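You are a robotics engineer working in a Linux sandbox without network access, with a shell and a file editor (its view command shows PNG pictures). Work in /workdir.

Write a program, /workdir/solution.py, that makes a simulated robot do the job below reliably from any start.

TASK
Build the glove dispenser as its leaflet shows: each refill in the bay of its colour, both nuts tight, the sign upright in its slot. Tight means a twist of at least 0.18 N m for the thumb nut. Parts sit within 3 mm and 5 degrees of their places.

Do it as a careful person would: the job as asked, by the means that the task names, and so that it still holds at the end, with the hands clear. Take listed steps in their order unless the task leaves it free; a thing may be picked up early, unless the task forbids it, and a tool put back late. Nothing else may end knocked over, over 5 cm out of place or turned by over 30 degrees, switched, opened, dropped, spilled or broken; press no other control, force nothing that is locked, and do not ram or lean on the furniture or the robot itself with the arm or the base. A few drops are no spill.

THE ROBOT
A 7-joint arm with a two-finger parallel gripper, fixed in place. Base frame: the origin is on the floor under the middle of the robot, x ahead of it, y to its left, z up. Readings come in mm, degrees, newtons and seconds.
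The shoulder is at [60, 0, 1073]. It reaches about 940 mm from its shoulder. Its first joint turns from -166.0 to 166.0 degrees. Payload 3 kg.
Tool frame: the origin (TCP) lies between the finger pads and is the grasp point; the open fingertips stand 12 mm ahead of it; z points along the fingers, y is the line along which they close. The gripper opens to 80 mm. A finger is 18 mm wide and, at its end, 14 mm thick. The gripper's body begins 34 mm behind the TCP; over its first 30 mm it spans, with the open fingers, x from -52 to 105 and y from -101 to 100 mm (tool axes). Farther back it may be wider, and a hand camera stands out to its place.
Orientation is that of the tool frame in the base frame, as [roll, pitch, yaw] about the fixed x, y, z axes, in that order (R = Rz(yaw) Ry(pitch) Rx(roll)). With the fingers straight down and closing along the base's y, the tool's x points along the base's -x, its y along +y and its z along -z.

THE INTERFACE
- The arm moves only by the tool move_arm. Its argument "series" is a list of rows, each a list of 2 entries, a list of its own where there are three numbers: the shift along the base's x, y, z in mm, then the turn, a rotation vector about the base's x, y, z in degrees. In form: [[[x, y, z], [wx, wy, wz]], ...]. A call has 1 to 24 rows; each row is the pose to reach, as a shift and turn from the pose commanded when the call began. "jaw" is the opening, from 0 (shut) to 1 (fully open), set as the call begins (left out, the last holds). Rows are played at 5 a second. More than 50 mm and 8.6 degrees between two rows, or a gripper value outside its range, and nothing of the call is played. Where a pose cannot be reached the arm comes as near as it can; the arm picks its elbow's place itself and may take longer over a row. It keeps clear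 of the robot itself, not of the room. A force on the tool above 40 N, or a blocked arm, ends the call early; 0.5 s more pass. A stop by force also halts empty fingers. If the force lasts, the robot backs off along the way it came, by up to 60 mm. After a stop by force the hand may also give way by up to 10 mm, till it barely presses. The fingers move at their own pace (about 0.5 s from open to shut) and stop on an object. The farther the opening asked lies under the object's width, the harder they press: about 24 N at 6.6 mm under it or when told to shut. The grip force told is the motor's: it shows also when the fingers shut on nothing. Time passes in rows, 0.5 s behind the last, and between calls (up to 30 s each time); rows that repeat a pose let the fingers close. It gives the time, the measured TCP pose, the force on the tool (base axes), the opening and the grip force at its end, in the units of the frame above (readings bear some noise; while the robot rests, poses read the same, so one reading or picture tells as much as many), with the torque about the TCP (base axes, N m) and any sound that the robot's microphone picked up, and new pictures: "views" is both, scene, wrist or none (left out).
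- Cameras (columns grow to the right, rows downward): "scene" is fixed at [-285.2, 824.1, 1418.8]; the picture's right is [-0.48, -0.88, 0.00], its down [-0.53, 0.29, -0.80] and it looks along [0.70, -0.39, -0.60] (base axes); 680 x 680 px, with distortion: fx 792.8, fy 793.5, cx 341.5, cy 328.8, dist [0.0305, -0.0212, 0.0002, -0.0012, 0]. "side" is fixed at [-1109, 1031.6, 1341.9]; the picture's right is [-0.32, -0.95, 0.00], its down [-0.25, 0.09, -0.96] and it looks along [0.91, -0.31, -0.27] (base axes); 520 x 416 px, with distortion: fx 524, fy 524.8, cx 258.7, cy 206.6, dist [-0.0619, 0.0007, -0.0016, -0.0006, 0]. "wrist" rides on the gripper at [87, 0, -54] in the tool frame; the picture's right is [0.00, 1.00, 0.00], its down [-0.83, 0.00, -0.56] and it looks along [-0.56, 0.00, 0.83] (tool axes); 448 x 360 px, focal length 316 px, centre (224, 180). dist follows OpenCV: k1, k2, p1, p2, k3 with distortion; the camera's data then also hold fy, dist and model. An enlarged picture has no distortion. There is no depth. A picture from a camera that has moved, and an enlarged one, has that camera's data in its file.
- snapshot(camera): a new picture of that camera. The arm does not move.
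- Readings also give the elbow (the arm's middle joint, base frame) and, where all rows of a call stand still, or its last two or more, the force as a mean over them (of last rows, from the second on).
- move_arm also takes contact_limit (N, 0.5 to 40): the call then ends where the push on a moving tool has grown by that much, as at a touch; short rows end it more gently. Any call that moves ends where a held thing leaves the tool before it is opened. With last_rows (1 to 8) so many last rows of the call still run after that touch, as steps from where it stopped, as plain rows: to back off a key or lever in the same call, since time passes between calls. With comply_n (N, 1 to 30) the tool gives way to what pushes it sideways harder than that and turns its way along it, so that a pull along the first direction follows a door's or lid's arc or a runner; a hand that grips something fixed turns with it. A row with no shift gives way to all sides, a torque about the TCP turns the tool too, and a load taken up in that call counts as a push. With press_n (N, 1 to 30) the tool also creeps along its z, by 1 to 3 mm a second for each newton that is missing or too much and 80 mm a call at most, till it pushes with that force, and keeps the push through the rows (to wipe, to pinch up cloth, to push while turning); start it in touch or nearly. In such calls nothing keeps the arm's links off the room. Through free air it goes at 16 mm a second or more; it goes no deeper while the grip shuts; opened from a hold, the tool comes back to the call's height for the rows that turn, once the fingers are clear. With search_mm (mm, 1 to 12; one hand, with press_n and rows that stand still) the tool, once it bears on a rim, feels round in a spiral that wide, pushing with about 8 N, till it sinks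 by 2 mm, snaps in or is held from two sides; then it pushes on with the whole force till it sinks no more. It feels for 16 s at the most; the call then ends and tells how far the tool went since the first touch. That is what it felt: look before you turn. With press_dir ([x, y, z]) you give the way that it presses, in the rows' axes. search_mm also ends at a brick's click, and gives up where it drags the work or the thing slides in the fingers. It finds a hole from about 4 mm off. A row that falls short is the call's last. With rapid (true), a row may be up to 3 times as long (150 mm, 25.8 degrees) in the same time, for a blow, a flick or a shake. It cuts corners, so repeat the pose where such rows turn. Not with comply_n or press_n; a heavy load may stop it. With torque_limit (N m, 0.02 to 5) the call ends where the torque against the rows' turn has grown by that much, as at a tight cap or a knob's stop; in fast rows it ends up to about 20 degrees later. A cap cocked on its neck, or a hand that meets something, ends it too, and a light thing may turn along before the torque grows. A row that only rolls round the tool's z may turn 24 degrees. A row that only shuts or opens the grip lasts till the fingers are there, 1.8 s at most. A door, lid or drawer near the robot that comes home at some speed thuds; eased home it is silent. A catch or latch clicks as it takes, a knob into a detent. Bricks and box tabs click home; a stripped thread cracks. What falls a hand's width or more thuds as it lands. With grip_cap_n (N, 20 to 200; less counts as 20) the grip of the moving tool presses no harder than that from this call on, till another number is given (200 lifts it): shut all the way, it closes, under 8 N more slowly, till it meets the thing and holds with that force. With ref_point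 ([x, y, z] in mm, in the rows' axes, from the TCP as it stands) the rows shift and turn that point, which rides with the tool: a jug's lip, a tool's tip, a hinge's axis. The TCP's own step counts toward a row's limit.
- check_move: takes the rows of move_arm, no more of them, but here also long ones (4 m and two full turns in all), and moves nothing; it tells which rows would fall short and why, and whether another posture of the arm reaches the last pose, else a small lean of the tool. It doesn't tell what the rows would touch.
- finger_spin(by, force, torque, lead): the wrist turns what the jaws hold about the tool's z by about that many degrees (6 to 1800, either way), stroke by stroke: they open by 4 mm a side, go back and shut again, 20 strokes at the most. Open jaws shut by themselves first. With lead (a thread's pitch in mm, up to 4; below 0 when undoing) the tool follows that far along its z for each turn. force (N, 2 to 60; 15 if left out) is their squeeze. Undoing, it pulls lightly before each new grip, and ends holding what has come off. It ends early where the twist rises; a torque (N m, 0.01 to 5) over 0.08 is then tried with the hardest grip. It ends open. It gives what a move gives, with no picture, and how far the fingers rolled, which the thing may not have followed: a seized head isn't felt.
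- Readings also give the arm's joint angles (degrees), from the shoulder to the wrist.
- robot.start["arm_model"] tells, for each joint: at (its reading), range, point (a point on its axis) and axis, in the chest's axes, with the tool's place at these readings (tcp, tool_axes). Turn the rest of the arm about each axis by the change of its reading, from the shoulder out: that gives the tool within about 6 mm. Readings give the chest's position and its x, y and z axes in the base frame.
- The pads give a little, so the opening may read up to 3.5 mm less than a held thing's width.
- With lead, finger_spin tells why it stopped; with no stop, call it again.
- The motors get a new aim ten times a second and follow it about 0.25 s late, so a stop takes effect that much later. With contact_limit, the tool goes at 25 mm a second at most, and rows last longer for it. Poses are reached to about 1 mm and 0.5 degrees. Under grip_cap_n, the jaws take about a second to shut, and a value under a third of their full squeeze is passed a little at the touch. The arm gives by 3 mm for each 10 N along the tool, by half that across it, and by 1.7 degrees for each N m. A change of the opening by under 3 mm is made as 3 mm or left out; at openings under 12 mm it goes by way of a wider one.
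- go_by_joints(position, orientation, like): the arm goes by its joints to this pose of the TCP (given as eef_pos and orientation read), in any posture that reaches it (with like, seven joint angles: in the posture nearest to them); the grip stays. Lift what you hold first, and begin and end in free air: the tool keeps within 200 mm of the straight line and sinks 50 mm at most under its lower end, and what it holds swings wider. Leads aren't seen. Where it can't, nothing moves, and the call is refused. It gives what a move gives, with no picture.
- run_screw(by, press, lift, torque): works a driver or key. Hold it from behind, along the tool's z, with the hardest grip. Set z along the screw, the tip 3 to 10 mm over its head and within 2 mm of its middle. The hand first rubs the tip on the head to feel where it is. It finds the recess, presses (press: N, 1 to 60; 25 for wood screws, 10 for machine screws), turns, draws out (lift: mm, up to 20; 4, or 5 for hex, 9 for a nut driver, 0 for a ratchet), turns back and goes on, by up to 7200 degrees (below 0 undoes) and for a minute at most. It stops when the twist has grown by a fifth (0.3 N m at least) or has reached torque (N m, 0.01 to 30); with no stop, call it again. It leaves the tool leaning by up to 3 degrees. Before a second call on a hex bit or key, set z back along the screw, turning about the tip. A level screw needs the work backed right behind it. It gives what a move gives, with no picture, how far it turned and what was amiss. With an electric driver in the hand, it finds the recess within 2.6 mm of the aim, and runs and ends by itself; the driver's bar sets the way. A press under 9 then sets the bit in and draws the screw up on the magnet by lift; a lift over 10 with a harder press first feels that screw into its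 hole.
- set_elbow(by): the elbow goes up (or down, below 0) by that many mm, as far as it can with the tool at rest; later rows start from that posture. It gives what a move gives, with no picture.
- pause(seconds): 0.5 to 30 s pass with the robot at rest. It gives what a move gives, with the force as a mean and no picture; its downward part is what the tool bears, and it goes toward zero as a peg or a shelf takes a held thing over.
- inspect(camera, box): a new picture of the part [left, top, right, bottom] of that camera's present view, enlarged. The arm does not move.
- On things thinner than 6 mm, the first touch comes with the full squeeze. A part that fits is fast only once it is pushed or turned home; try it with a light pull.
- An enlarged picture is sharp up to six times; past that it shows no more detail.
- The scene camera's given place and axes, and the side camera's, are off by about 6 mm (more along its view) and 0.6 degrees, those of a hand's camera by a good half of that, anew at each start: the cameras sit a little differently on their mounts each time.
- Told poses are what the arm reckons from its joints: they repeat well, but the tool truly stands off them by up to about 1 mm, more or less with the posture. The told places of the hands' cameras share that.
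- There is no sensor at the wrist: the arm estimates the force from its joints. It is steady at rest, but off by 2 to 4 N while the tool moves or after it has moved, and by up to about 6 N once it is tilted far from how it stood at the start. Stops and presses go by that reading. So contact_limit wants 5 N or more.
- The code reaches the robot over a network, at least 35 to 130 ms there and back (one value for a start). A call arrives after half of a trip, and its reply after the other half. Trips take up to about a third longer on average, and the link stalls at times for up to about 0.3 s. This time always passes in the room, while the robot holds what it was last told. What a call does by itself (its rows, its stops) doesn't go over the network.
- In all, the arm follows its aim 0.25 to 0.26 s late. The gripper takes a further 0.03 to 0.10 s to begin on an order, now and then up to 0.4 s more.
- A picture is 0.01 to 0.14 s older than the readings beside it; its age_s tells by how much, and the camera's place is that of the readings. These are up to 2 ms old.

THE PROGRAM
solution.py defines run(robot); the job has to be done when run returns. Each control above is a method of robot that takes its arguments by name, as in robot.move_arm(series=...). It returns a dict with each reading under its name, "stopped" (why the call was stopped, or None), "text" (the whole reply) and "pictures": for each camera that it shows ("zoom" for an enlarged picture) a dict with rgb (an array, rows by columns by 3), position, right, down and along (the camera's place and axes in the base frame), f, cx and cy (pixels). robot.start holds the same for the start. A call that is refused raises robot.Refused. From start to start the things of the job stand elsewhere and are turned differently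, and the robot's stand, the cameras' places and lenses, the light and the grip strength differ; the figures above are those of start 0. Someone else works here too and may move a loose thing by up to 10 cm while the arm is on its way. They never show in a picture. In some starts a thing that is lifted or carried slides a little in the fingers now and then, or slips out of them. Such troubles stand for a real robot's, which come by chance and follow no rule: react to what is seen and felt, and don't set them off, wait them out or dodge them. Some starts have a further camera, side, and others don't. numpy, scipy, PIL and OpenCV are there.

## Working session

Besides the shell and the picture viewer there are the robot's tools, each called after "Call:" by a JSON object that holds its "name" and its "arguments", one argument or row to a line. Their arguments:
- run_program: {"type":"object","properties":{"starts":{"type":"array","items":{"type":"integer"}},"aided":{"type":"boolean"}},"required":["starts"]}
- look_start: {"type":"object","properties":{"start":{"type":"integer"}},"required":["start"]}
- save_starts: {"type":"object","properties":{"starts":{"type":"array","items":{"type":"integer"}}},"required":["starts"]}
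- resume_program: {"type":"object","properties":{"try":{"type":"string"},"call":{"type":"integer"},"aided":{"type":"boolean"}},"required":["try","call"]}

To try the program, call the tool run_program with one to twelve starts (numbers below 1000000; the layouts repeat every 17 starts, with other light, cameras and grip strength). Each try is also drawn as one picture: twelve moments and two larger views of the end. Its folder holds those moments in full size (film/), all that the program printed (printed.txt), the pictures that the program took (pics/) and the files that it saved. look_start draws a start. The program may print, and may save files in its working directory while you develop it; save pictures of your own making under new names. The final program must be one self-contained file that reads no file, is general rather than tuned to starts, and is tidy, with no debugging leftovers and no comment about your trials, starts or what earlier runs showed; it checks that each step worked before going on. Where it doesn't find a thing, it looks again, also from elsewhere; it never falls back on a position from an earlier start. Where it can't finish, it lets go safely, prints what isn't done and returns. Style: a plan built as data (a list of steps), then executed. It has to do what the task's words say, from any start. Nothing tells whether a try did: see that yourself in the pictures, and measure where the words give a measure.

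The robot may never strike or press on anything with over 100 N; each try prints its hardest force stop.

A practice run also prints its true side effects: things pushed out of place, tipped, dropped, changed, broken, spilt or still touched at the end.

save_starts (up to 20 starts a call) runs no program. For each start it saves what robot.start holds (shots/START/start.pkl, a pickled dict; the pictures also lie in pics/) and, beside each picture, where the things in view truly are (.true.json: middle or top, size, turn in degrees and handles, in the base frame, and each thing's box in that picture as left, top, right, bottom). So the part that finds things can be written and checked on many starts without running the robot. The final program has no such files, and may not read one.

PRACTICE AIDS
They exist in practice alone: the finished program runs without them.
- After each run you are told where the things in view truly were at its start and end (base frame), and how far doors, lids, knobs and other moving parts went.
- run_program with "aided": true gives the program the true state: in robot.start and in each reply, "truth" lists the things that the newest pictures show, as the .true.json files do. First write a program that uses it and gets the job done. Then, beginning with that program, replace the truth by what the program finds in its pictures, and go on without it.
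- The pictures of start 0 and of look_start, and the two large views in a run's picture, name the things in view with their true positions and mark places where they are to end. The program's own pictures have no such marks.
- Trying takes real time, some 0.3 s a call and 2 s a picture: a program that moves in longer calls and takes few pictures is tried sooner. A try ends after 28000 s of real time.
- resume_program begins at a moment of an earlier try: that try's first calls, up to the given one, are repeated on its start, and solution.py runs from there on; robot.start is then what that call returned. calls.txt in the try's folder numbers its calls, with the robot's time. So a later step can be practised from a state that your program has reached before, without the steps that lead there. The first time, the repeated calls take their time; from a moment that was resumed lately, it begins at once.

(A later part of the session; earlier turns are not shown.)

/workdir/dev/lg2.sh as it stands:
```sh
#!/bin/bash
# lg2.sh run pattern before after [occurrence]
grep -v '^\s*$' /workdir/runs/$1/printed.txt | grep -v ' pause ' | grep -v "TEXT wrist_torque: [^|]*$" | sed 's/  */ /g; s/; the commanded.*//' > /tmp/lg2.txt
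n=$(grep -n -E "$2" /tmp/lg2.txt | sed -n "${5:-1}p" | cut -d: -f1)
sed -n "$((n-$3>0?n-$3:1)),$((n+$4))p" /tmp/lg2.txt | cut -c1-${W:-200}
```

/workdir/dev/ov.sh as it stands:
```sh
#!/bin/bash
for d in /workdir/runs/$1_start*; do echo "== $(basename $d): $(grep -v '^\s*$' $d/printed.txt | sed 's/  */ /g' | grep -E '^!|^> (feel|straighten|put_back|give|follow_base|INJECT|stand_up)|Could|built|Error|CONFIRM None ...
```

Call:
{"name": "run_program", "arguments": {
  "starts": [139,140,141,142,143,144,145,146,147,148,149,150]
}}

```text
start 139: the program ran to its end; ended at 1016 s after 635 calls; force stops 0; side effects: none; picture: runs/048_start139/film.png
truly, at the start (base frame, mm): dispenser base middle [435.0, 538.0, 774.0], turned 65.0 degrees; side cheek middle [122.0, 624.0, 760.0], turned -43.0 degrees; side cheek middle [180.0, 569.0, 760.0], turned -43.0 degrees; blue glove refill middle [210.0, 755.0, 760.0], turned -43.0 degrees; green glove refill middle [258.0, 710.0, 760.0], turned -43.0 degrees; orange glove refill middle [306.0, 664.0, 760.0], turned -43.0 degrees; keeper bar middle [599.0, 355.0, 729.0], turned 39.0 degrees; gloves sign middle [708.0, 325.0, 791.0], turned 39.0 degrees; thumb nut middle [608.0, 249.0, 731.0], turned -51.0 degrees; thumb nut middle [562.0, 211.0, 731.0], turned -51.0 degrees; refill tray middle [205.0, 653.0, 725.0], turned -43.0 degrees
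truly, at the end (base frame, mm): dispenser base middle [434.0, 538.0, 774.0], turned 65.0 degrees; side cheek middle [388.0, 439.0, 768.0], turned -115.0 degrees; side cheek middle [481.0, 637.0, 768.0], turned -115.0 degrees; blue glove refill middle [409.0, 484.0, 768.0], turned 65.0 degrees; green glove refill middle [435.0, 538.0, 768.0], turned 65.0 degrees; orange glove refill middle [461.0, 593.0, 768.0], turned 65.0 degrees; keeper bar middle [395.0, 557.0, 810.0], turned 65.0 degrees; gloves sign middle [551.0, 465.0, 734.0], turned 64.0 degrees; thumb nut middle [441.0, 655.0, 822.0], turned -73.0 degrees; thumb nut middle [348.0, 458.0, 822.0], turned -82.0 degrees; refill tray middle [205.0, 653.0, 725.0], turned -43.0 degrees; dispenser fittings tray middle [629.0, 319.0, 729.0], turned -51.0 degrees
truly, parts that move: upper organiser drawer slides from 0 (shut) to 145 (open) mm: 0 at the start, 0 to 0 on the way, 0 at the end; lower organiser drawer slides from 0 (shut) to 145 (open) mm: 0 at the start, 0 to 0 on the way, 0 at the end

start 140: the program ran to its end; ended at 1164 s after 804 calls; force stops 0; side effects: none; picture: runs/048_start140/film.png
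truly, at the start (base frame, mm): dispenser base middle [468.0, 520.0, 774.0], turned -138.0 degrees; side cheek middle [150.0, 600.0, 760.0], turned -51.0 degrees; side cheek middle [200.0, 538.0, 760.0], turned -51.0 degrees; blue glove refill middle [256.0, 718.0, 760.0], turned -51.0 degrees; green glove refill middle [297.0, 666.0, 760.0], turned -51.0 degrees; orange glove refill middle [339.0, 614.0, 760.0], turned -51.0 degrees; keeper bar middle [611.0, 338.0, 729.0], turned 35.0 degrees; gloves sign middle [718.0, 300.0, 791.0], turned 35.0 degrees; thumb nut middle [613.0, 232.0, 731.0], turned -55.0 degrees; thumb nut middle [564.0, 197.0, 731.0], turned -55.0 degrees; dispenser fittings tray middle [639.0, 299.0, 729.0], turned -55.0 degrees
truly, at the end (base frame, mm): dispenser base middle [470.0, 520.0, 774.0], turned -137.0 degrees; side cheek middle [389.0, 447.0, 768.0], turned 43.0 degrees; side cheek middle [550.0, 594.0, 768.0], turned 42.0 degrees; blue glove refill middle [514.0, 560.0, 768.0], turned 42.0 degrees; green glove refill middle [470.0, 520.0, 768.0], turned 42.0 degrees; orange glove refill middle [426.0, 480.0, 768.0], turned 42.0 degrees; keeper bar middle [499.0, 487.0, 810.0], turned 42.0 degrees; gloves sign middle [719.0, 294.0, 791.0], turned 35.0 degrees; thumb nut middle [419.0, 414.0, 822.0], turned 74.0 degrees; thumb nut middle [580.0, 561.0, 822.0], turned -37.0 degrees; refill tray middle [236.0, 617.0, 725.0], turned -51.0 degrees; dispenser fittings tray middle [639.0, 300.0, 729.0], turned -55.0 degrees
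truly, parts that move: upper organiser drawer slides from 0 (shut) to 145 (open) mm: 0 at the start, 0 to 0 on the way, 0 at the end; lower organiser drawer slides from 0 (shut) to 145 (open) mm: 0 at the start, 0 to 0 on the way, 0 at the end

start 141: the program ran to its end; ended at 1003 s after 628 calls; force stops 0; side effects: none; picture: runs/048_start141/film.png
truly, at the start (base frame, mm): dispenser base middle [494.0, 514.0, 774.0], turned -124.0 degrees; side cheek middle [167.0, 625.0, 760.0], turned -46.0 degrees; side cheek middle [223.0, 567.0, 760.0], turned -46.0 degrees; blue glove refill middle [261.0, 752.0, 760.0], turned -46.0 degrees; green glove refill middle [307.0, 704.0, 760.0], turned -46.0 degrees; orange glove refill middle [353.0, 657.0, 760.0], turned -46.0 degrees; keeper bar middle [658.0, 348.0, 729.0], turned 39.0 degrees; gloves sign middle [767.0, 317.0, 791.0], turned 39.0 degrees; thumb nut middle [667.0, 242.0, 731.0], turned -51.0 degrees; thumb nut middle [620.0, 204.0, 731.0], turned -51.0 degrees; refill tray middle [251.0, 650.0, 725.0], turned -46.0 degrees
truly, at the end (base frame, mm): dispenser base middle [495.0, 513.0, 774.0], turned -124.0 degrees; side cheek middle [557.0, 603.0, 768.0], turned 55.0 degrees; side cheek middle [434.0, 423.0, 768.0], turned 56.0 degrees; blue glove refill middle [529.0, 563.0, 768.0], turned 56.0 degrees; green glove refill middle [495.0, 514.0, 768.0], turned 56.0 degrees; orange glove refill middle [461.0, 464.0, 768.0], turned 56.0 degrees; keeper bar middle [531.0, 489.0, 810.0], turned 56.0 degrees; gloves sign middle [760.0, 319.0, 791.0], turned 39.0 degrees; thumb nut middle [469.0, 399.0, 822.0], turned 89.0 degrees; thumb nut middle [593.0, 578.0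, 822.0], turned 96.0 degrees; refill tray middle [251.0, 650.0, 725.0], turned -46.0 degrees; dispenser fittings tray middle [688.0, 311.0, 729.0], turned -51.0 degrees
truly, parts that move: upper organiser drawer slides from 0 (shut) to 145 (open) mm: 0 at the start, 0 to 0 on the way, 0 at the end; lower organiser drawer slides from 0 (shut) to 145 (open) mm: 0 at the start, 0 to 0 on the way, 0 at the end

start 142: the program ran to its end; ended at 1341 s after 805 calls; force stops 0; side effects: none; picture: runs/048_start142/film.png
truly, at the start (base frame, mm): dispenser base middle [469.0, 513.0, 774.0], turned -49.0 degrees; side cheek middle [178.0, 633.0, 760.0], turned -43.0 degrees; side cheek middle [236.0, 579.0, 760.0], turned -43.0 degrees; blue glove refill middle [265.0, 765.0, 760.0], turned -43.0 degrees; green glove refill middle [313.0, 720.0, 760.0], turned -43.0 degrees; orange glove refill middle [362.0, 675.0, 760.0], turned -43.0 degrees; keeper bar middle [635.0, 339.0, 729.0], turned 42.0 degrees; gloves sign middle [746.0, 313.0, 791.0], turned 42.0 degrees; thumb nut middle [649.0, 234.0, 731.0], turned -48.0 degrees; thumb nut middle [604.0, 194.0, 731.0], turned -48.0 degrees; dispenser fittings tray middle [667.0, 304.0, 729.0], turned -48.0 degrees
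truly, at the end (base frame, mm): dispenser base middle [469.0, 512.0, 774.0], turned -49.0 degrees; side cheek middle [398.0, 596.0, 768.0], turned 131.0 degrees; side cheek middle [540.0, 430.0, 768.0], turned -49.0 degrees; blue glove refill middle [431.0, 558.0, 768.0], turned -49.0 degrees; green glove refill middle [469.0, 513.0, 768.0], turned -49.0 degrees; orange glove refill middle [508.0, 467.0, 768.0], turned -49.0 degrees; keeper bar middle [503.0, 542.0, 810.0], turned 131.0 degrees; gloves sign middle [750.0, 309.0, 791.0], turned 42.0 degrees; thumb nut middle [574.0, 459.0, 822.0], turned -78.0 degrees; thumb nut middle [431.0, 624.0, 822.0], turned 95.0 degrees; refill tray middle [260.0, 663.0, 725.0], turned -43.0 degrees; dispenser fittings tray middle [668.0, 303.0, 729.0], turned -48.0 degrees
truly, parts that move: upper organiser drawer slides from 0 (shut) to 145 (open) mm: 0 at the start, 0 to 0 on the way, 0 at the end; lower organiser drawer slides from 0 (shut) to 145 (open) mm: 0 at the start, 0 to 0 on the way, 0 at the end

start 143: the program ran to its end; ended at 630 s after 541 calls; force stops 0; side effects: none; picture: runs/048_start143/film.png
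truly, at the start (base frame, mm): dispenser base middle [522.0, 491.0, 774.0], turned 40.0 degrees; side cheek middle [239.0, 629.0, 760.0], turned -44.0 degrees; side cheek middle [297.0, 573.0, 760.0], turned -44.0 degrees; blue glove refill middle [329.0, 759.0, 760.0], turned -44.0 degrees; green glove refill middle [376.0, 713.0, 760.0], turned -44.0 degrees; orange glove refill middle [424.0, 667.0, 760.0], turned -44.0 degrees; keeper bar middle [658.0, 315.0, 729.0], turned 59.0 degrees; gloves sign middle [771.0, 322.0, 791.0], turned 59.0 degrees; thumb nut middle [701.0, 218.0, 731.0], turned -31.0 degrees; thumb nut middle [670.0, 167.0, 731.0], turned -31.0 degrees
truly, at the end (base frame, mm): dispenser base middle [522.0, 491.0, 774.0], turned 40.0 degrees; side cheek middle [439.0, 421.0, 768.0], turned 40.0 degrees; side cheek middle [605.0, 561.0, 768.0], turned 41.0 degrees; blue glove refill middle [476.0, 453.0, 768.0], turned 40.0 degrees; green glove refill middle [522.0, 491.0, 768.0], turned 40.0 degrees; orange glove refill middle [569.0, 530.0, 768.0], turned 40.0 degrees; keeper bar middle [658.0, 315.0, 729.0], turned 59.0 degrees; gloves sign middle [771.0, 322.0, 791.0], turned 59.0 degrees; thumb nut middle [701.0, 218.0, 731.0], turned -31.0 degrees; thumb nut middle [670.0, 167.0, 731.0], turned -31.0 degrees; dispenser fittings tray middle [699.0, 290.0, 729.0], turned -31.0 degrees; loose stack of plastic gloves middle [942.0, 168.0, 723.0], its own corners [[854.0, 175.0, 722.0], [946.0, 79.0, 723.0], [1038.0, 185.0, 723.0], [931.0, 263.0, 722.0]], 100% lying open; glove dispenser leaflet middle [892.0, 550.0, 853.0], turned -45.0 degrees; pen middle [1045.0, 254.0, 725.0], turned -49.0 degrees
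truly, parts that move: upper organiser drawer slides from 0 (shut) to 145 (open) mm: 0 at the start, 0 to 0 on the way, 0 at the end; lower organiser drawer slides from 0 (shut) to 145 (open) mm: 0 at the start, 0 to 0 on the way, 0 at the end

start 144: the program ran to its end; ended at 1013 s after 684 calls; force stops 0; side effects: none; picture: runs/048_start144/film.png
truly, at the start (base frame, mm): dispenser base middle [476.0, 437.0, 774.0], turned 29.0 degrees; side cheek middle [282.0, 650.0, 760.0], turned -47.0 degrees; side cheek middle [337.0, 591.0, 760.0], turned -47.0 degrees; blue glove refill middle [378.0, 775.0, 760.0], turned -47.0 degrees; green glove refill middle [423.0, 727.0, 760.0], turned -47.0 degrees; orange glove refill middle [469.0, 679.0, 760.0], turned -47.0 degrees; keeper bar middle [652.0, 264.0, 729.0], turned 41.0 degrees; gloves sign middle [762.0, 237.0, 791.0], turned 41.0 degrees; thumb nut middle [665.0, 158.0, 731.0], turned -49.0 degrees; thumb nut middle [620.0, 118.0, 731.0], turned -49.0 degrees; refill tray middle [367.0, 674.0, 725.0], turned -47.0 degrees
truly, at the end (base frame, mm): dispenser base middle [476.0, 436.0, 774.0], turned 30.0 degrees; side cheek middle [382.0, 382.0, 768.0], turned 29.0 degrees; side cheek middle [572.0, 490.0, 768.0], turned 30.0 degrees; blue glove refill middle [425.0, 406.0, 768.0], turned 30.0 degrees; green glove refill middle [476.0, 436.0, 768.0], turned 30.0 degrees; orange glove refill middle [529.0, 466.0, 768.0], turned 29.0 degrees; keeper bar middle [456.0, 475.0, 810.0], turned -150.0 degrees; gloves sign middle [501.0, 489.0, 826.0], turned 32.0 degrees; thumb nut middle [549.0, 528.0, 822.0], turned -90.0 degrees; thumb nut middle [360.0, 421.0,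 822.0], turned 121.0 degrees; dispenser fittings tray middle [684.0, 228.0, 729.0], turned -49.0 degrees; refill tray middle [367.0, 674.0, 725.0], turned -47.0 degrees
truly, parts that move: upper organiser drawer slides from 0 (shut) to 145 (open) mm: 0 at the start, 0 to 0 on the way, 0 at the end; lower organiser drawer slides from 0 (shut) to 145 (open) mm: 0 at the start, 0 to 0 on the way, 0 at the end

start 145: the program ran to its end; ended at 1035 s after 654 calls; force stops 0; side effects: none; picture: runs/048_start145/film.png
truly, at the start (base frame, mm): dispenser base middle [338.0, 371.0, 774.0], turned 73.0 degrees; side cheek middle [91.0, 542.0, 760.0], turned -46.0 degrees; side cheek middle [147.0, 484.0, 760.0], turned -46.0 degrees; blue glove refill middle [185.0, 669.0, 760.0], turned -46.0 degrees; green glove refill middle [231.0, 622.0, 760.0], turned -46.0 degrees; orange glove refill middle [277.0, 575.0, 760.0], turned -46.0 degrees; keeper bar middle [515.0, 208.0, 729.0], turned 40.0 degrees; gloves sign middle [625.0, 178.0, 791.0], turned 40.0 degrees; thumb nut middle [526.0, 102.0, 731.0], turned -50.0 degrees; thumb nut middle [480.0, 63.0, 731.0], turned -50.0 degrees; dispenser fittings tray middle [546.0, 171.0, 729.0], turned -50.0 degrees; glove dispenser leaflet middle [716.0, 434.0, 853.0], turned -50.0 degrees
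truly, at the end (base frame, mm): dispenser base middle [338.0, 369.0, 774.0], turned 73.0 degrees; side cheek middle [370.0, 474.0, 768.0], turned -106.0 degrees; side cheek middle [307.0, 264.0, 768.0], turned -107.0 degrees; blue glove refill middle [321.0, 313.0, 768.0], turned -107.0 degrees; green glove refill middle [338.0, 370.0, 768.0], turned -107.0 degrees; orange glove refill middle [356.0, 427.0, 768.0], turned -107.0 degrees; keeper bar middle [297.0, 382.0, 810.0], turned 73.0 degrees; gloves sign middle [538.0, 232.0, 791.0], turned 48.0 degrees; thumb nut middle [328.0, 486.0, 822.0], turned -161.0 degrees; thumb nut middle [265.0, 278.0, 822.0], turned -84.0 degrees; dispenser fittings tray middle [547.0, 170.0, 729.0], turned -50.0 degrees; refill tray middle [175.0, 567.0, 725.0], turned -46.0 degrees
truly, parts that move: upper organiser drawer slides from 0 (shut) to 145 (open) mm: 0 at the start, 0 to 0 on the way, 0 at the end; lower organiser drawer slides from 0 (shut) to 145 (open) mm: 0 at the start, 0 to 0 on the way, 0 at the end

start 146: the program ran to its end; ended at 1045 s after 700 calls; force stops 0; side effects: none; picture: runs/048_start146/film.png
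truly, at the start (base frame, mm): dispenser base middle [382.0, 492.0, 774.0], turned -157.0 degrees; side cheek middle [96.0, 637.0, 760.0], turned -47.0 degrees; side cheek middle [150.0, 578.0, 760.0], turned -47.0 degrees; blue glove refill middle [192.0, 762.0, 760.0], turned -47.0 degrees; green glove refill middle [237.0, 714.0, 760.0], turned -47.0 degrees; orange glove refill middle [282.0, 665.0, 760.0], turned -47.0 degrees; keeper bar middle [528.0, 294.0, 729.0], turned 28.0 degrees; gloves sign middle [628.0, 242.0, 791.0], turned 28.0 degrees; thumb nut middle [515.0, 189.0, 731.0], turned -62.0 degrees; thumb nut middle [462.0, 161.0, 731.0], turned -62.0 degrees; dispenser fittings tray middle [550.0, 252.0, 729.0], turned -62.0 degrees
truly, at the end (base frame, mm): dispenser base middle [383.0, 491.0, 774.0], turned -157.0 degrees; side cheek middle [483.0, 533.0, 768.0], turned 23.0 degrees; side cheek middle [282.0, 448.0, 768.0], turned 24.0 degrees; blue glove refill middle [438.0, 514.0, 768.0], turned 23.0 degrees; green glove refill middle [383.0, 490.0, 768.0], turned 23.0 degrees; orange glove refill middle [327.0, 467.0, 768.0], turned 23.0 degrees; keeper bar middle [400.0, 451.0, 810.0], turned -157.0 degrees; gloves sign middle [635.0, 239.0, 791.0], turned 28.0 degrees; thumb nut middle [300.0, 407.0, 822.0], turned 49.0 degrees; thumb nut middle [500.0, 493.0, 822.0], turned -110.0 degrees; dispenser fittings tray middle [550.0, 252.0, 729.0], turned -62.0 degrees; refill tray middle [180.0, 660.0, 725.0], turned -47.0 degrees
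truly, parts that move: upper organiser drawer slides from 0 (shut) to 145 (open) mm: 0 at the start, 0 to 0 on the way, 0 at the end; lower organiser drawer slides from 0 (shut) to 145 (open) mm: 0 at the start, 0 to 0 on the way, 0 at the end

start 147: the program ran to its end; ended at 1131 s after 749 calls; force stops 0; side effects: none; picture: runs/048_start147/film.png
truly, at the start (base frame, mm): dispenser base middle [318.0, 563.0, 774.0], turned -48.0 degrees; side cheek middle [6.0, 664.0, 760.0], turned -48.0 degrees; side cheek middle [59.0, 605.0, 760.0], turned -48.0 degrees; blue glove refill middle [104.0, 788.0, 760.0], turned -48.0 degrees; green glove refill middle [148.0, 739.0, 760.0], turned -48.0 degrees; orange glove refill middle [192.0, 690.0, 760.0], turned -48.0 degrees; keeper bar middle [479.0, 406.0, 729.0], turned 39.0 degrees; gloves sign middle [588.0, 374.0, 791.0], turned 39.0 degrees; thumb nut middle [487.0, 300.0, 731.0], turned -51.0 degrees; thumb nut middle [440.0, 263.0, 731.0], turned -51.0 degrees
truly, at the end (base frame, mm): dispenser base middle [319.0, 563.0, 774.0], turned -48.0 degrees; side cheek middle [246.0, 645.0, 768.0], turned 131.0 degrees; side cheek middle [392.0, 482.0, 768.0], turned -48.0 degrees; blue glove refill middle [279.0, 607.0, 768.0], turned 132.0 degrees; green glove refill middle [319.0, 564.0, 768.0], turned -48.0 degrees; orange glove refill middle [359.0, 519.0, 768.0], turned 132.0 degrees; keeper bar middle [351.0, 592.0, 810.0], turned 132.0 degrees; gloves sign middle [595.0, 372.0, 791.0], turned 38.0 degrees; thumb nut middle [424.0, 511.0, 822.0], turned -70.0 degrees; thumb nut middle [279.0, 674.0, 822.0], turned 95.0 degrees; dispenser fittings tray middle [509.0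, 368.0, 729.0], turned -52.0 degrees; refill tray middle [90.0, 687.0, 725.0], turned -48.0 degrees
truly, parts that move: upper organiser drawer slides from 0 (shut) to 145 (open) mm: 0 at the start, 0 to 0 on the way, 0 at the end; lower organiser drawer slides from 0 (shut) to 145 (open) mm: 0 at the start, 0 to 0 on the way, 0 at the end

start 148: the program ran to its end; ended at 2390 s after 1227 calls; force stops 0; side effects: none; picture: runs/048_start148/film.png
truly, at the start (base frame, mm): dispenser base middle [297.0, 553.0, 774.0], turned -155.0 degrees; side cheek middle [16.0, 692.0, 760.0], turned -47.0 degrees; side cheek middle [71.0, 634.0, 760.0], turned -47.0 degrees; blue glove refill middle [111.0, 818.0, 760.0], turned -47.0 degrees; green glove refill middle [157.0, 770.0, 760.0], turned -47.0 degrees; orange glove refill middle [202.0, 722.0, 760.0], turned -47.0 degrees; keeper bar middle [423.0, 342.0, 729.0], turned 51.0 degrees; gloves sign middle [536.0, 334.0, 791.0], turned 51.0 degrees; thumb nut middle [454.0, 240.0, 731.0], turned -39.0 degrees; thumb nut middle [416.0, 193.0, 731.0], turned -39.0 degrees; dispenser fittings tray middle [460.0, 312.0, 729.0], turned -39.0 degrees
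truly, at the end (base frame, mm): dispenser base middle [297.0, 553.0, 774.0], turned -155.0 degrees; side cheek middle [426.0, 739.0, 729.0], turned 158.0 degrees; side cheek middle [396.0, 600.0, 768.0], turned 26.0 degrees; blue glove refill middle [111.0, 818.0, 760.0], turned -47.0 degrees; green glove refill middle [157.0, 770.0, 760.0], turned -47.0 degrees; orange glove refill middle [202.0, 722.0, 760.0], turned -47.0 degrees; keeper bar middle [423.0, 342.0, 729.0], turned 51.0 degrees; gloves sign middle [536.0, 334.0, 791.0], turned 51.0 degrees; thumb nut middle [454.0, 240.0, 731.0], turned -39.0 degrees; thumb nut middle [416.0, 193.0, 731.0], turned -39.0 degrees; refill tray middle [100.0, 716.0, 725.0], turned -47.0 degrees
truly, parts that move: upper organiser drawer slides from 0 (shut) to 145 (open) mm: 0 at the start, 0 to 0 on the way, 0 at the end; lower organiser drawer slides from 0 (shut) to 145 (open) mm: 0 at the start, 0 to 0 on the way, 0 at the end

start 149: the program ran to its end; ended at 1140 s after 709 calls; force stops 0; side effects: none; picture: runs/048_start149/film.png
truly, at the start (base frame, mm): dispenser base middle [442.0, 470.0, 774.0], turned -49.0 degrees; side cheek middle [209.0, 657.0, 760.0], turned -41.0 degrees; side cheek middle [270.0, 605.0, 760.0], turned -41.0 degrees; blue glove refill middle [291.0, 792.0, 760.0], turned -41.0 degrees; green glove refill middle [341.0, 749.0, 760.0], turned -41.0 degrees; orange glove refill middle [391.0, 706.0, 760.0], turned -41.0 degrees; keeper bar middle [621.0, 326.0, 729.0], turned 48.0 degrees; gloves sign middle [733.0, 313.0, 791.0], turned 48.0 degrees; thumb nut middle [647.0, 223.0, 731.0], turned -42.0 degrees; thumb nut middle [607.0, 178.0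, 731.0], turned -42.0 degrees
truly, at the end (base frame, mm): dispenser base middle [442.0, 469.0, 774.0], turned -50.0 degrees; side cheek middle [372.0, 552.0, 768.0], turned 130.0 degrees; side cheek middle [512.0, 386.0, 768.0], turned 130.0 degrees; blue glove refill middle [403.0, 515.0, 768.0], turned -50.0 degrees; green glove refill middle [442.0, 469.0, 768.0], turned -50.0 degrees; orange glove refill middle [481.0, 423.0, 768.0], turned -49.0 degrees; keeper bar middle [476.0, 498.0, 810.0], turned 130.0 degrees; gloves sign middle [570.0, 575.0, 722.0], turned 130.0 degrees; thumb nut middle [546.0, 414.0, 822.0], turned -88.0 degrees; thumb nut middle [405.0, 580.0, 822.0], turned 93.0 degrees; dispenser fittings tray middle [657.0, 294.0, 729.0], turned -41.0 degrees; refill tray middle [290.0, 690.0, 725.0], turned -41.0 degrees
truly, parts that move: upper organiser drawer slides from 0 (shut) to 145 (open) mm: 0 at the start, 0 to 0 on the way, 0 at the end; lower organiser drawer slides from 0 (shut) to 145 (open) mm: 0 at the start, 0 to 0 on the way, 0 at the end

start 150: the program ran to its end; ended at 1014 s after 674 calls; force stops 0; side effects: none; picture: runs/048_start150/film.png
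truly, at the start (base frame, mm): dispenser base middle [421.0, 531.0, 774.0], turned -39.0 degrees; side cheek middle [127.0, 660.0, 760.0], turned -45.0 degrees; side cheek middle [183.0, 604.0, 760.0], turned -45.0 degrees; blue glove refill middle [219.0, 789.0, 760.0], turned -45.0 degrees; green glove refill middle [265.0, 742.0, 760.0], turned -45.0 degrees; orange glove refill middle [312.0, 695.0, 760.0], turned -45.0 degrees; keeper bar middle [571.0, 348.0, 729.0], turned 52.0 degrees; gloves sign middle [684.0, 342.0, 791.0], turned 52.0 degrees; thumb nut middle [603.0, 247.0, 731.0], turned -38.0 degrees; thumb nut middle [567.0, 199.0, 731.0], turned -38.0 degrees
truly, at the end (base frame, mm): dispenser base middle [422.0, 529.0, 774.0], turned -39.0 degrees; side cheek middle [337.0, 598.0, 768.0], turned 141.0 degrees; side cheek middle [506.0, 460.0, 768.0], turned 141.0 degrees; blue glove refill middle [376.0, 568.0, 768.0], turned -39.0 degrees; green glove refill middle [422.0, 530.0, 768.0], turned -39.0 degrees; orange glove refill middle [468.0, 492.0, 768.0], turned 141.0 degrees; keeper bar middle [450.0, 564.0, 810.0], turned 141.0 degrees; gloves sign middle [580.0, 425.0, 732.0], turned 53.0 degrees; thumb nut middle [534.0, 494.0, 822.0], turned -90.0 degrees; thumb nut middle [366.0, 632.0, 822.0], turned -149.0 degrees; dispenser fittings tray middle [609.0, 319.0, 729.0], turned -38.0 degrees; refill tray middle [210.0, 687.0, 725.0], turned -45.0 degrees
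truly, parts that move: upper organiser drawer slides from 0 (shut) to 145 (open) mm: 0 at the start, 0 to 0 on the way, 0 at the end; lower organiser drawer slides from 0 (shut) to 145 (open) mm: 0 at the start, 0 to 0 on the way, 0 at the end
```

```bash
cd /workdir; dev/ov.sh 048 22; grep -h INJECT runs/048_*/printed.txt
```

```text
== 048_start139: > INJECT sign transit [462.5 486.8 996.2]|! fit: injected drop|! fit: stop here|> give_up|Could not fit the sign: stop here.|
== 048_start140: ! line_up: stopped in row 4: the held thing left the tool|> straighten|> INJECT sign rise [706.6 293.3 962.2]|! fit: injected drop|! fit: stop here|> give_up|Could not fit the sign: stop here.|
== 048_start141: > INJECT sign rise [755.1 307.9 936.2]|! fit: injected drop|! fit: stop here|> give_up|Could not fit the sign: stop here.|
== 048_start142: ! line_up: stopped in row 23: the held thing left the tool|2 > stand_up cheek|! line_up: stopped in row 3: the held thing left the tool|> INJECT sign rise [737.4 303.2 992.4]|! fit: injected drop|! fit: stop here|> give_up|Could not fit the sign: stop here.|
== 048_start143: 12 ! surround: the keeper bar is not where it was|> give_up|Could not fit the keeper bar: the keeper bar is not where it was.|
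== 048_start144: > INJECT sign transit [522.8 413.4 995.6]|! fit: injected drop|! fit: stop here|> give_up|Could not fit the sign: stop here.|
== 048_start145: ! surround: the blue refill is not where it was|> INJECT sign transit [526.5 221.7 996.3]|! fit: injected drop|! fit: stop here|> give_up|Could not fit the sign: stop here.|
== 048_start146: > INJECT sign rise [614.9 236.3 962.8]|! fit: injected drop|! fit: stop here|> give_up|Could not fit the sign: stop here.|
== 048_start147: ! surround: the green refill is not where it was|> feel_round|> INJECT sign rise [577. 363.4 950.8]|! fit: injected drop|! fit: stop here|> give_up|Could not fit the sign: stop here.|
== 048_start148: ! line_up: stopped in row 11: the held thing left the tool|2 > stand_up cheek|FALLEN None|> stand_up cheek|! fit: no room to take the cheek|> stand_up cheek|! stand_up: the cheek is not where it was|FALLEN None|> stand_up cheek|! fit: no room to take the cheek|FALLEN None|> stand_up cheek|! fit: no room to take the cheek|> stand_up cheek|! fit: no room to take the cheek|> stand_up cheek|! stand_up: the cheek is not where it was|FALLEN None|> stand_up cheek|! fit: no room to take the cheek|> stand_up cheek|! stand_up: the cheek is not where it was|
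== 048_start149: ! line_up: stopped in row 3: the held thing left the tool|! surround: the green refill is not where it was|> straighten|> INJECT sign descent [519.4 513.8 981.2]|! fit: injected drop|! fit: stop here|> give_up|Could not fit the sign: stop here.|
== 048_start150: ! take: stopped in row 5: the held thing left the tool|> straighten|> INJECT sign transit [637.9 383.3 996.4]|! fit: injected drop|! fit: stop here|> give_up|Could not fit the sign: stop here.|
> INJECT sign transit [462.5 486.8 996.2]
> INJECT sign rise [706.6 293.3 962.2]
> INJECT sign rise [755.1 307.9 936.2]
> INJECT sign rise [737.4 303.2 992.4]
> INJECT sign transit [522.8 413.4 995.6]
> INJECT sign transit [526.5 221.7 996.3]
> INJECT sign rise [614.9 236.3 962.8]
> INJECT sign rise [577.  363.4 950.8]
> INJECT sign descent [519.4 513.8 981.2]
> INJECT sign transit [637.9 383.3 996.4]
```

View /workdir/runs/048_start143/film.png

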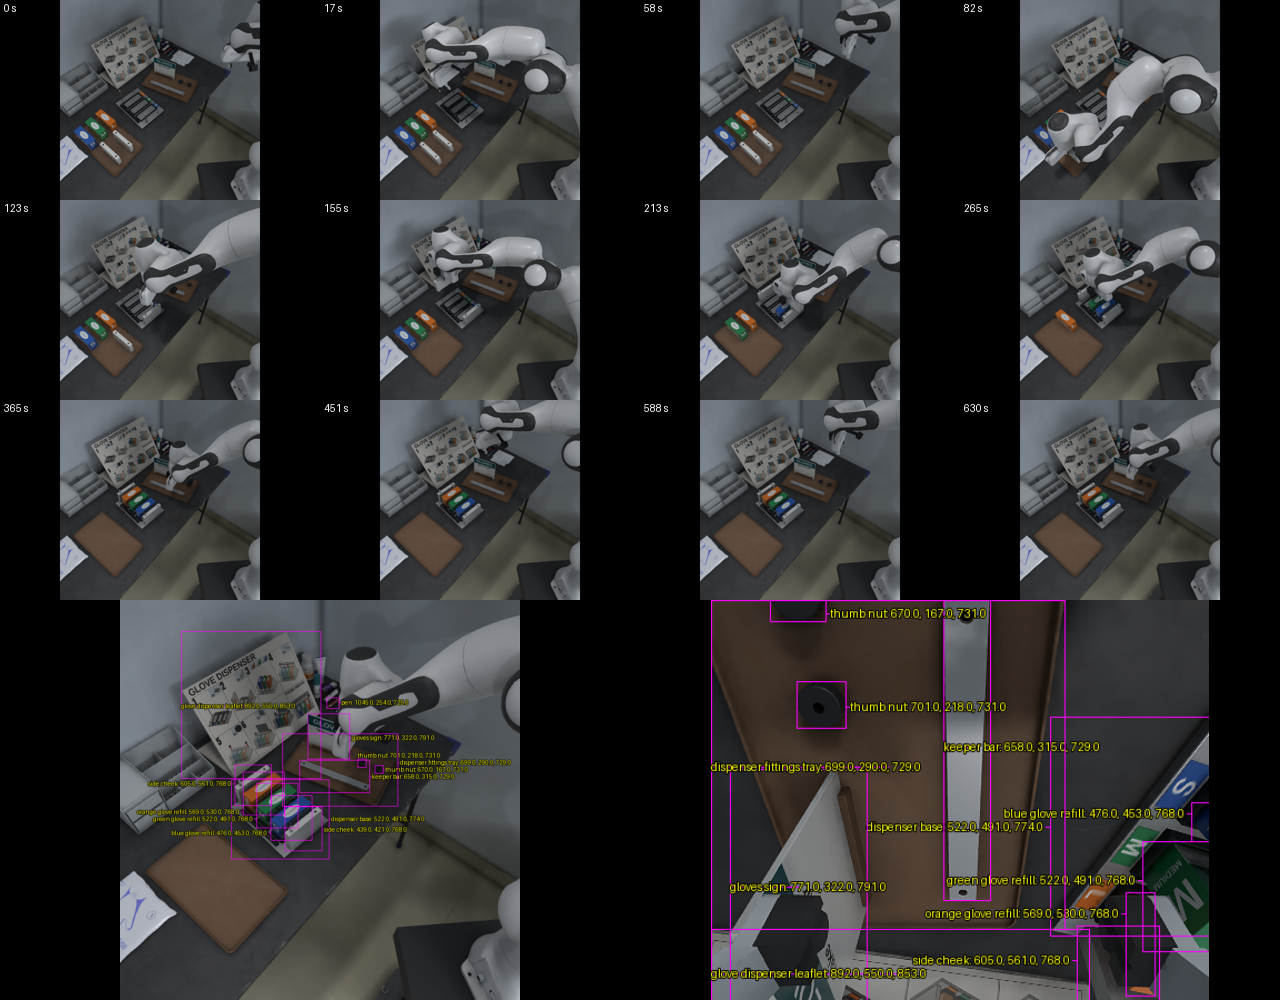

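View /workdir/runs/048_start148/film.png

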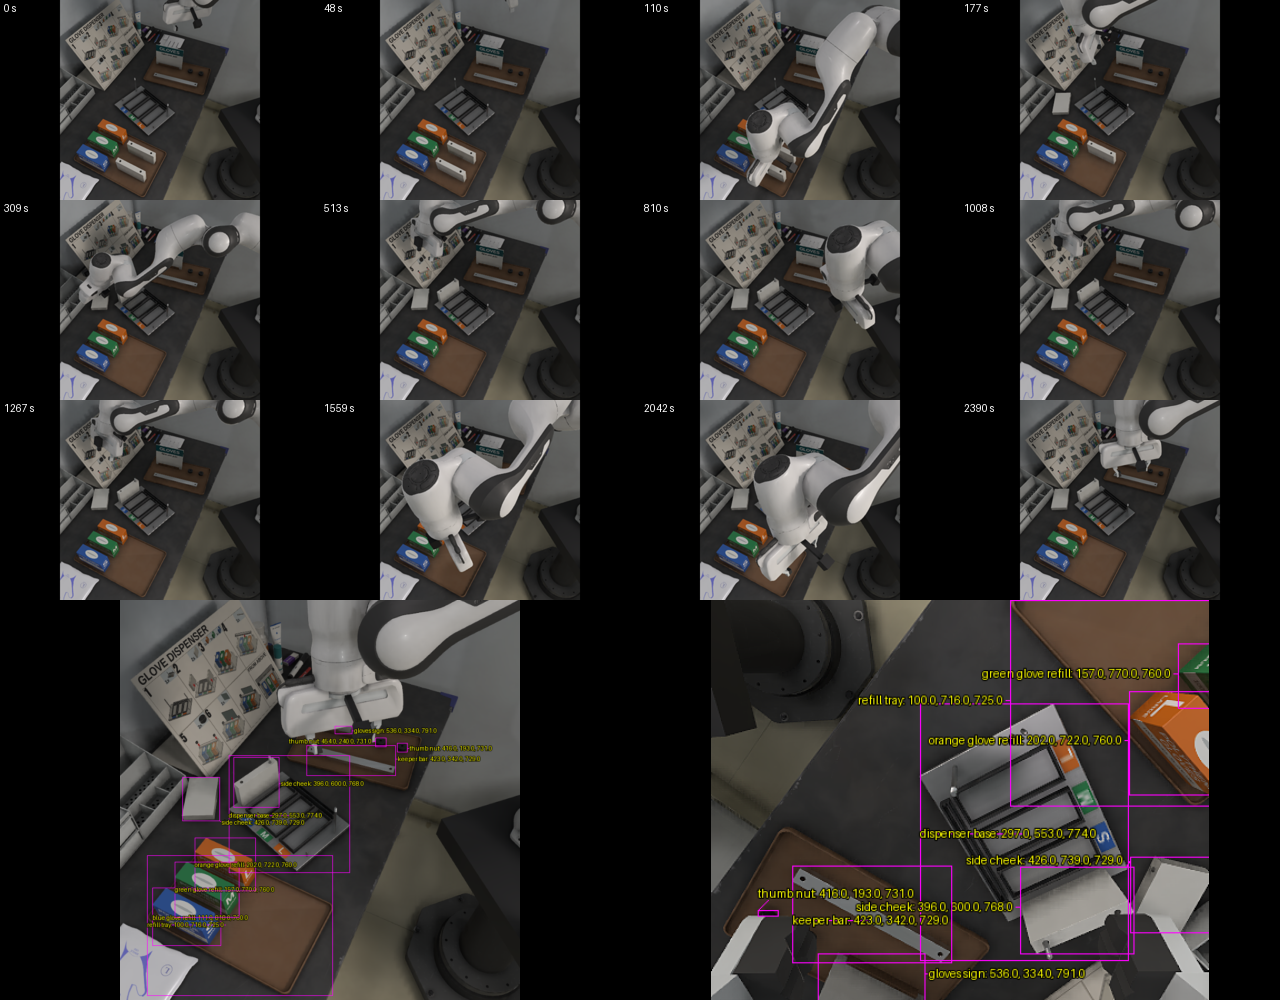

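```bash
cd /workdir; W=200 dev/lg2.sh 048_start143 "keeper bar is not where" 14 32 1 | grep -v -E "NUTZOOM"; grep -E "FIT.*see_loose" runs/048_start143/printed.txt | tail -26 | cut -c1-170
```

```text
 FIT51 refit_base x1 sup 0.93 col 1.00 seen 0.51 moved [ 0.2 -0.43 -0.32 -0.02 0. -0.09] at [522.52 489.79 730.91] yaw 40.26 pics [267]
 #268 t327 move_a 11 [[-31.7, -1.5, 0.1], [-0.2, -0.1, -70.0]] {'jaw': 1.0} -> [552.8, 505.9, 953.4] F[0.1, 1.3, 0.0] g79.8/0.0 q[21, 46, 37, 74, -28, 77, -1] 
 FIT52 refit_base x1 sup 0.92 col 1.00 seen 0.39 moved [-0.49 -0.13 0.09 -0.02 0.01 -0.03] at [522.23 489.37 730.99] yaw 40.23 pics [271]
 FIT53 pose_at_seat x1 sup 0.99 col 1.00 seen 0.91 moved [-0.72 0.67 -0. 0.41 -0.09 -0.12] at [568.95 528.12 767.04] yaw -139.89 pics [267, 271]
 SEAT orange refill [-0.72 0.67 -0. 0.41 -0.09 -0.12]
> fit keeper bar
> survey
 PARTS [('sign', [771.2, 320.6, 789.1]), ('keeper bar', [657.4, 313.1, 728.0]), ('thumb nut', [701.6, 215.9, 731.2]), ('thumb nut', [670.2, 164.9, 731.5])]
 GRASP keeper bar cost 0.98 gap 42.0 grip [ 0. 50. 9.] pitch 0 posture [159.83 -33.37] [174.56 10.99]
> surround keeper bar
 GRASP keeper bar cost 0.98 gap 42.0 grip [ 0. 50. 9.] pitch 0 posture [159.83 -33.37] [174.56 10.99]
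 #272 t332 move_a 8 [[78.6, -235.5, -60.7], [7.1, -4.5, -1.7]] {'jaw': 1.0} -> [631.3, 270.5, 892.5] F[-0.8, 1.0, 1.1] g79.8/0.1 q[-9, 34, 38, 107, -27, 48, -16] 
 #273 t337 move_a 4 [[0.1, -0.1, -95.5], [0.2, -0.0, 0.1]] {'jaw': 1.0, 'contact_limit': 12} -> [631.7, 270.5, 797.0] F[-0.5, 1.2, 0.9] g79.8/0.2 q[-4, 44, 31, 106, -34, 40, -12] 
 FIT54 see_loose x1 sup 0.99 col 0.02 seen 0.83 moved [-0.22 -0.74 -0.43 0.01 0.05 -0.01] at [657.95 313.62 727.59] yaw 148.70 pics [275]
! surround: Trouble the keeper bar is not where it was
> recover
 #277 t342 move_a 12 [[0.0, 0.0, 94.0], [0.0, 0.0, 0.0]] -> [631.8, 270.6, 890.8] F[-0.6, 1.8, 0.5] g79.8/0.1 q[-9, 33, 37, 108, -26, 48, -17] 
> fit keeper bar
> survey
 #278 t344 move_a 6 [[50.4, 10.9, 121.8], [-5.8, 6.4, -34.2]] {'jaw': 1.0} -> [681.7, 281.8, 1012.4] F[0.1, 0.9, 0.8] g79.8/0.1 q[0, 37, 33, 79, -18, 79, 10] 
> confirm sign
 #283 t348 move_a 7 [[50.9, -61.4, 67.6], [1.5, -1.6, 44.8]] {'jaw': 1.0} -> [732.8, 220.3, 1080.0] F[1.0, 1.7, 1.6] g79.8/0.0 q[-4, 38, 36, 68, -26, 86, -39] 
 CONFIRM [771.09 320.39 790.71]
> confirm thumb nut
 #286 t351 move_a 4 [[-65.9, -72.5, -49.5], [-5.2, 2.5, -5.4]] {'jaw': 1.0} -> [667.3, 147.3, 1030.7] F[1.2, 0.6, 0.9] g79.8/0.1 q[-14, 24, 36, 96, -23, 75, -35] 
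 CONFIRM [701.6 215.97 731.24]
> confirm thumb nut
 #290 t353 move_a 3 [[-35.7, -48.6, -0.1], [-0.1, 0.2, -3.6]] {'jaw': 1.0} -> [631.1, 99.1, 1030.5] F[-0.2, 1.2, 0.4] g79.8/0.1 q[-20, 15, 36, 107, -18, 71, -38] 
 CONFIRM [670.39 165.01 730.89]
 PARTS [('sign', [771.1, 320.4, 790.7]), ('keeper bar', [658.0, 313.4, 727.1]), ('thumb nut', [701.6, 216.0, 731.2]), ('thumb nut', [670.4, 165.0, 730.9])]
 GRASP keeper bar cost 1.01 gap 42.0 grip [ 0. 50. 9.] pitch 0 posture [159. -33.29] [174.56 10.99]
> surround keeper bar
 GRASP keeper bar cost 1.01 gap 42.0 grip [ 0. 50. 9.] pitch 0 posture [159. -33.29] [174.56 10.99]
 #295 t358 move_a 7 [[0.8, 171.4, -137.6], [10.5, -6.3, -1.5]] {'jaw': 1.0} -> [631.7, 270.5, 892.8] F[-0.1, 1.7, 0.6] g79.8/0.1 q[-8, 33, 36, 108, -26, 48, -17] 
 #296 t362 move_a 4 [[0.3, 0.2, -96.7], [0.1, -0.1, -0.3]] {'jaw': 1.0, 'contact_limit': 12} -> [632.3, 270.5, 796.0] F[-0.8, 0.7, 2.0] g79.8/0.0 q[-4, 44, 31, 106, -33, 40, -12] 
 FIT55 see_loose x1 sup 0.99 col 0.02 seen 0.81 moved [ 0.17 -0.02 0.23 0.05 0.04 0.06] at [657.87 313.5 727.38] yaw 148.69 pics [298]
! surround: Trouble the keeper bar is not where it was
> recover
 #300 t368 move_a 12 [[0.0, 0.0, 94.9], [0.0, 0.0, 0.0]] -> [633.0, 270.5, 891.0] F[-0.1, 1.6, 0.4] g79.8/0.0 q[-8, 33, 36, 107, -26, 48, -17] 
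> fit keeper bar
> survey
 #301 t369 move_a 6 [[49.2, 10.8, 121.6], [-5.6, 6.3, -34.2]] {'jaw': 1.0} -> [681.5, 281.4, 1013.4] F[0.5, 1.2, 0.9] g79.8/0.1 q[2, 36, 31, 80, -17, 78, 10] 
 FIT1 see_loose x1 sup 1.00 col 1.00 seen 0.87 moved [ 0.24 -0.42  0.07 -0.2   0.02 -0.03] at [239.83 627.27 759.59] yaw 136.15 pics [52]
 FIT2 see_loose x1 sup 1.00 col 1.00 seen 1.00 moved [ 0.02  0.11 -0.01  0.08  0.02 -0.06] at [239.75 627.2  759.58] yaw 136.08 pics [55]
 FIT11 see_loose x1 sup 1.00 col 1.00 seen 0.87 moved [ 0.35 -0.31  0.17 -0.26  0.07  0.06] at [297.42 571.8  759.6 ] yaw 136.14 pics [104]
 FIT12 see_loose x1 sup 1.00 col 1.00 seen 0.97 moved [-0.03 -0.03  0.08  0.03 -0.01 -0.03] at [297.47 571.8  759.68] yaw 136.11 pics [107]
 FIT21 see_loose x1 sup 1.00 col 1.00 seen 1.00 moved [-0.21  0.38  1.23  0.08  0.2  -0.02] at [329.26 757.8  759.08] yaw 136.19 pics [147]
 FIT22 see_loose x1 sup 1.00 col 1.00 seen 1.00 moved [-0.06 -0.    0.06 -0.06  0.15 -0.07] at [329.3  757.76 759.14] yaw 136.12 pics [150]
 FIT32 see_loose x1 sup 1.00 col 1.00 seen 1.00 moved [-0.    0.5   0.97  0.24  0.1   0.02] at [376.91 711.83 758.83] yaw 136.19 pics [186]
 FIT33 see_loose x1 sup 0.99 col 1.00 seen 1.00 moved [ 0.07  0.06  0.24 -0.1   0.1  -0.06] at [376.82 711.83 759.07] yaw 136.12 pics [189]
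 FIT43 see_loose x1 sup 1.00 col 0.90 seen 1.00 moved [0.27 0.64 0.64 0.27 0.23 0.03] at [424.26 666.07 758.74] yaw 136.20 pics [227]
 FIT44 see_loose x1 sup 1.00 col 0.75 seen 1.00 moved [-0.14  0.03  0.25 -0.04  0.09 -0.05] at [424.35 665.95 758.99] yaw 136.15 pics [230]
 FIT54 see_loose x1 sup 0.99 col 0.02 seen 0.83 moved [-0.22 -0.74 -0.43  0.01  0.05 -0.01] at [657.95 313.62 727.59] yaw 148.70 pics [275]
 FIT55 see_loose x1 sup 0.99 col 0.02 seen 0.81 moved [ 0.17 -0.02  0.23  0.05  0.04  0.06] at [657.87 313.5  727.38] yaw 148.69 pics [298]
 FIT56 see_loose x1 sup 1.00 col 0.02 seen 0.83 moved [ 0.17 -0.17 -0.13 -0.06  0.    0.05] at [658.02 313.74 727.02] yaw 148.69 pics [323]
 FIT57 see_loose x1 sup 1.00 col 0.02 seen 0.81 moved [-0.04  0.39  0.49  0.12  0.03  0.07] at [657.77 313.39 727.63] yaw 148.70 pics [347]
 FIT58 see_loose x1 sup 1.00 col 0.02 seen 0.80 moved [ 0.43 -0.06  0.08 -0.03  0.06  0.05] at [657.89 313.72 727.24] yaw 148.66 pics [372]
 FIT59 see_loose x1 sup 1.00 col 0.02 seen 0.83 moved [-0.06 -0.13  0.07 -0.1   0.04  0.03] at [658.08 313.67 727.19] yaw 148.68 pics [397]
 FIT60 see_loose x1 sup 1.00 col 0.02 seen 0.83 moved [ 0.42 -0.08  0.2  -0.07  0.02 -0.01] at [657.84 313.75 727.35] yaw 148.66 pics [421]
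 FIT61 see_loose x1 sup 1.00 col 0.01 seen 0.82 moved [-0.   -0.22  0.05 -0.06  0.04  0.03] at [658.09 313.66 727.19] yaw 148.68 pics [444]
 FIT62 see_loose x1 sup 1.00 col 0.02 seen 0.83 moved [ 0.3  -0.22  0.1  -0.12 -0.01 -0.02] at [657.8  313.6  727.23] yaw 148.62 pics [468]
 FIT63 see_loose x1 sup 1.00 col 0.01 seen 0.82 moved [ 0.26 -0.14 -0.01 -0.09  0.02  0.04] at [657.9  313.62 727.11] yaw 148.70 pics [490]
 FIT64 see_loose x1 sup 1.00 col 0.02 seen 0.82 moved [ 0.41 -0.4   0.22 -0.07 -0.01  0.03] at [657.79 313.93 727.36] yaw 148.65 pics [516]
 FIT65 see_loose x1 sup 1.00 col 0.01 seen 0.83 moved [ 0.04 -0.24 -0.1  -0.11 -0.02 -0.03] at [658.   313.77 727.03] yaw 148.62 pics [539]
```

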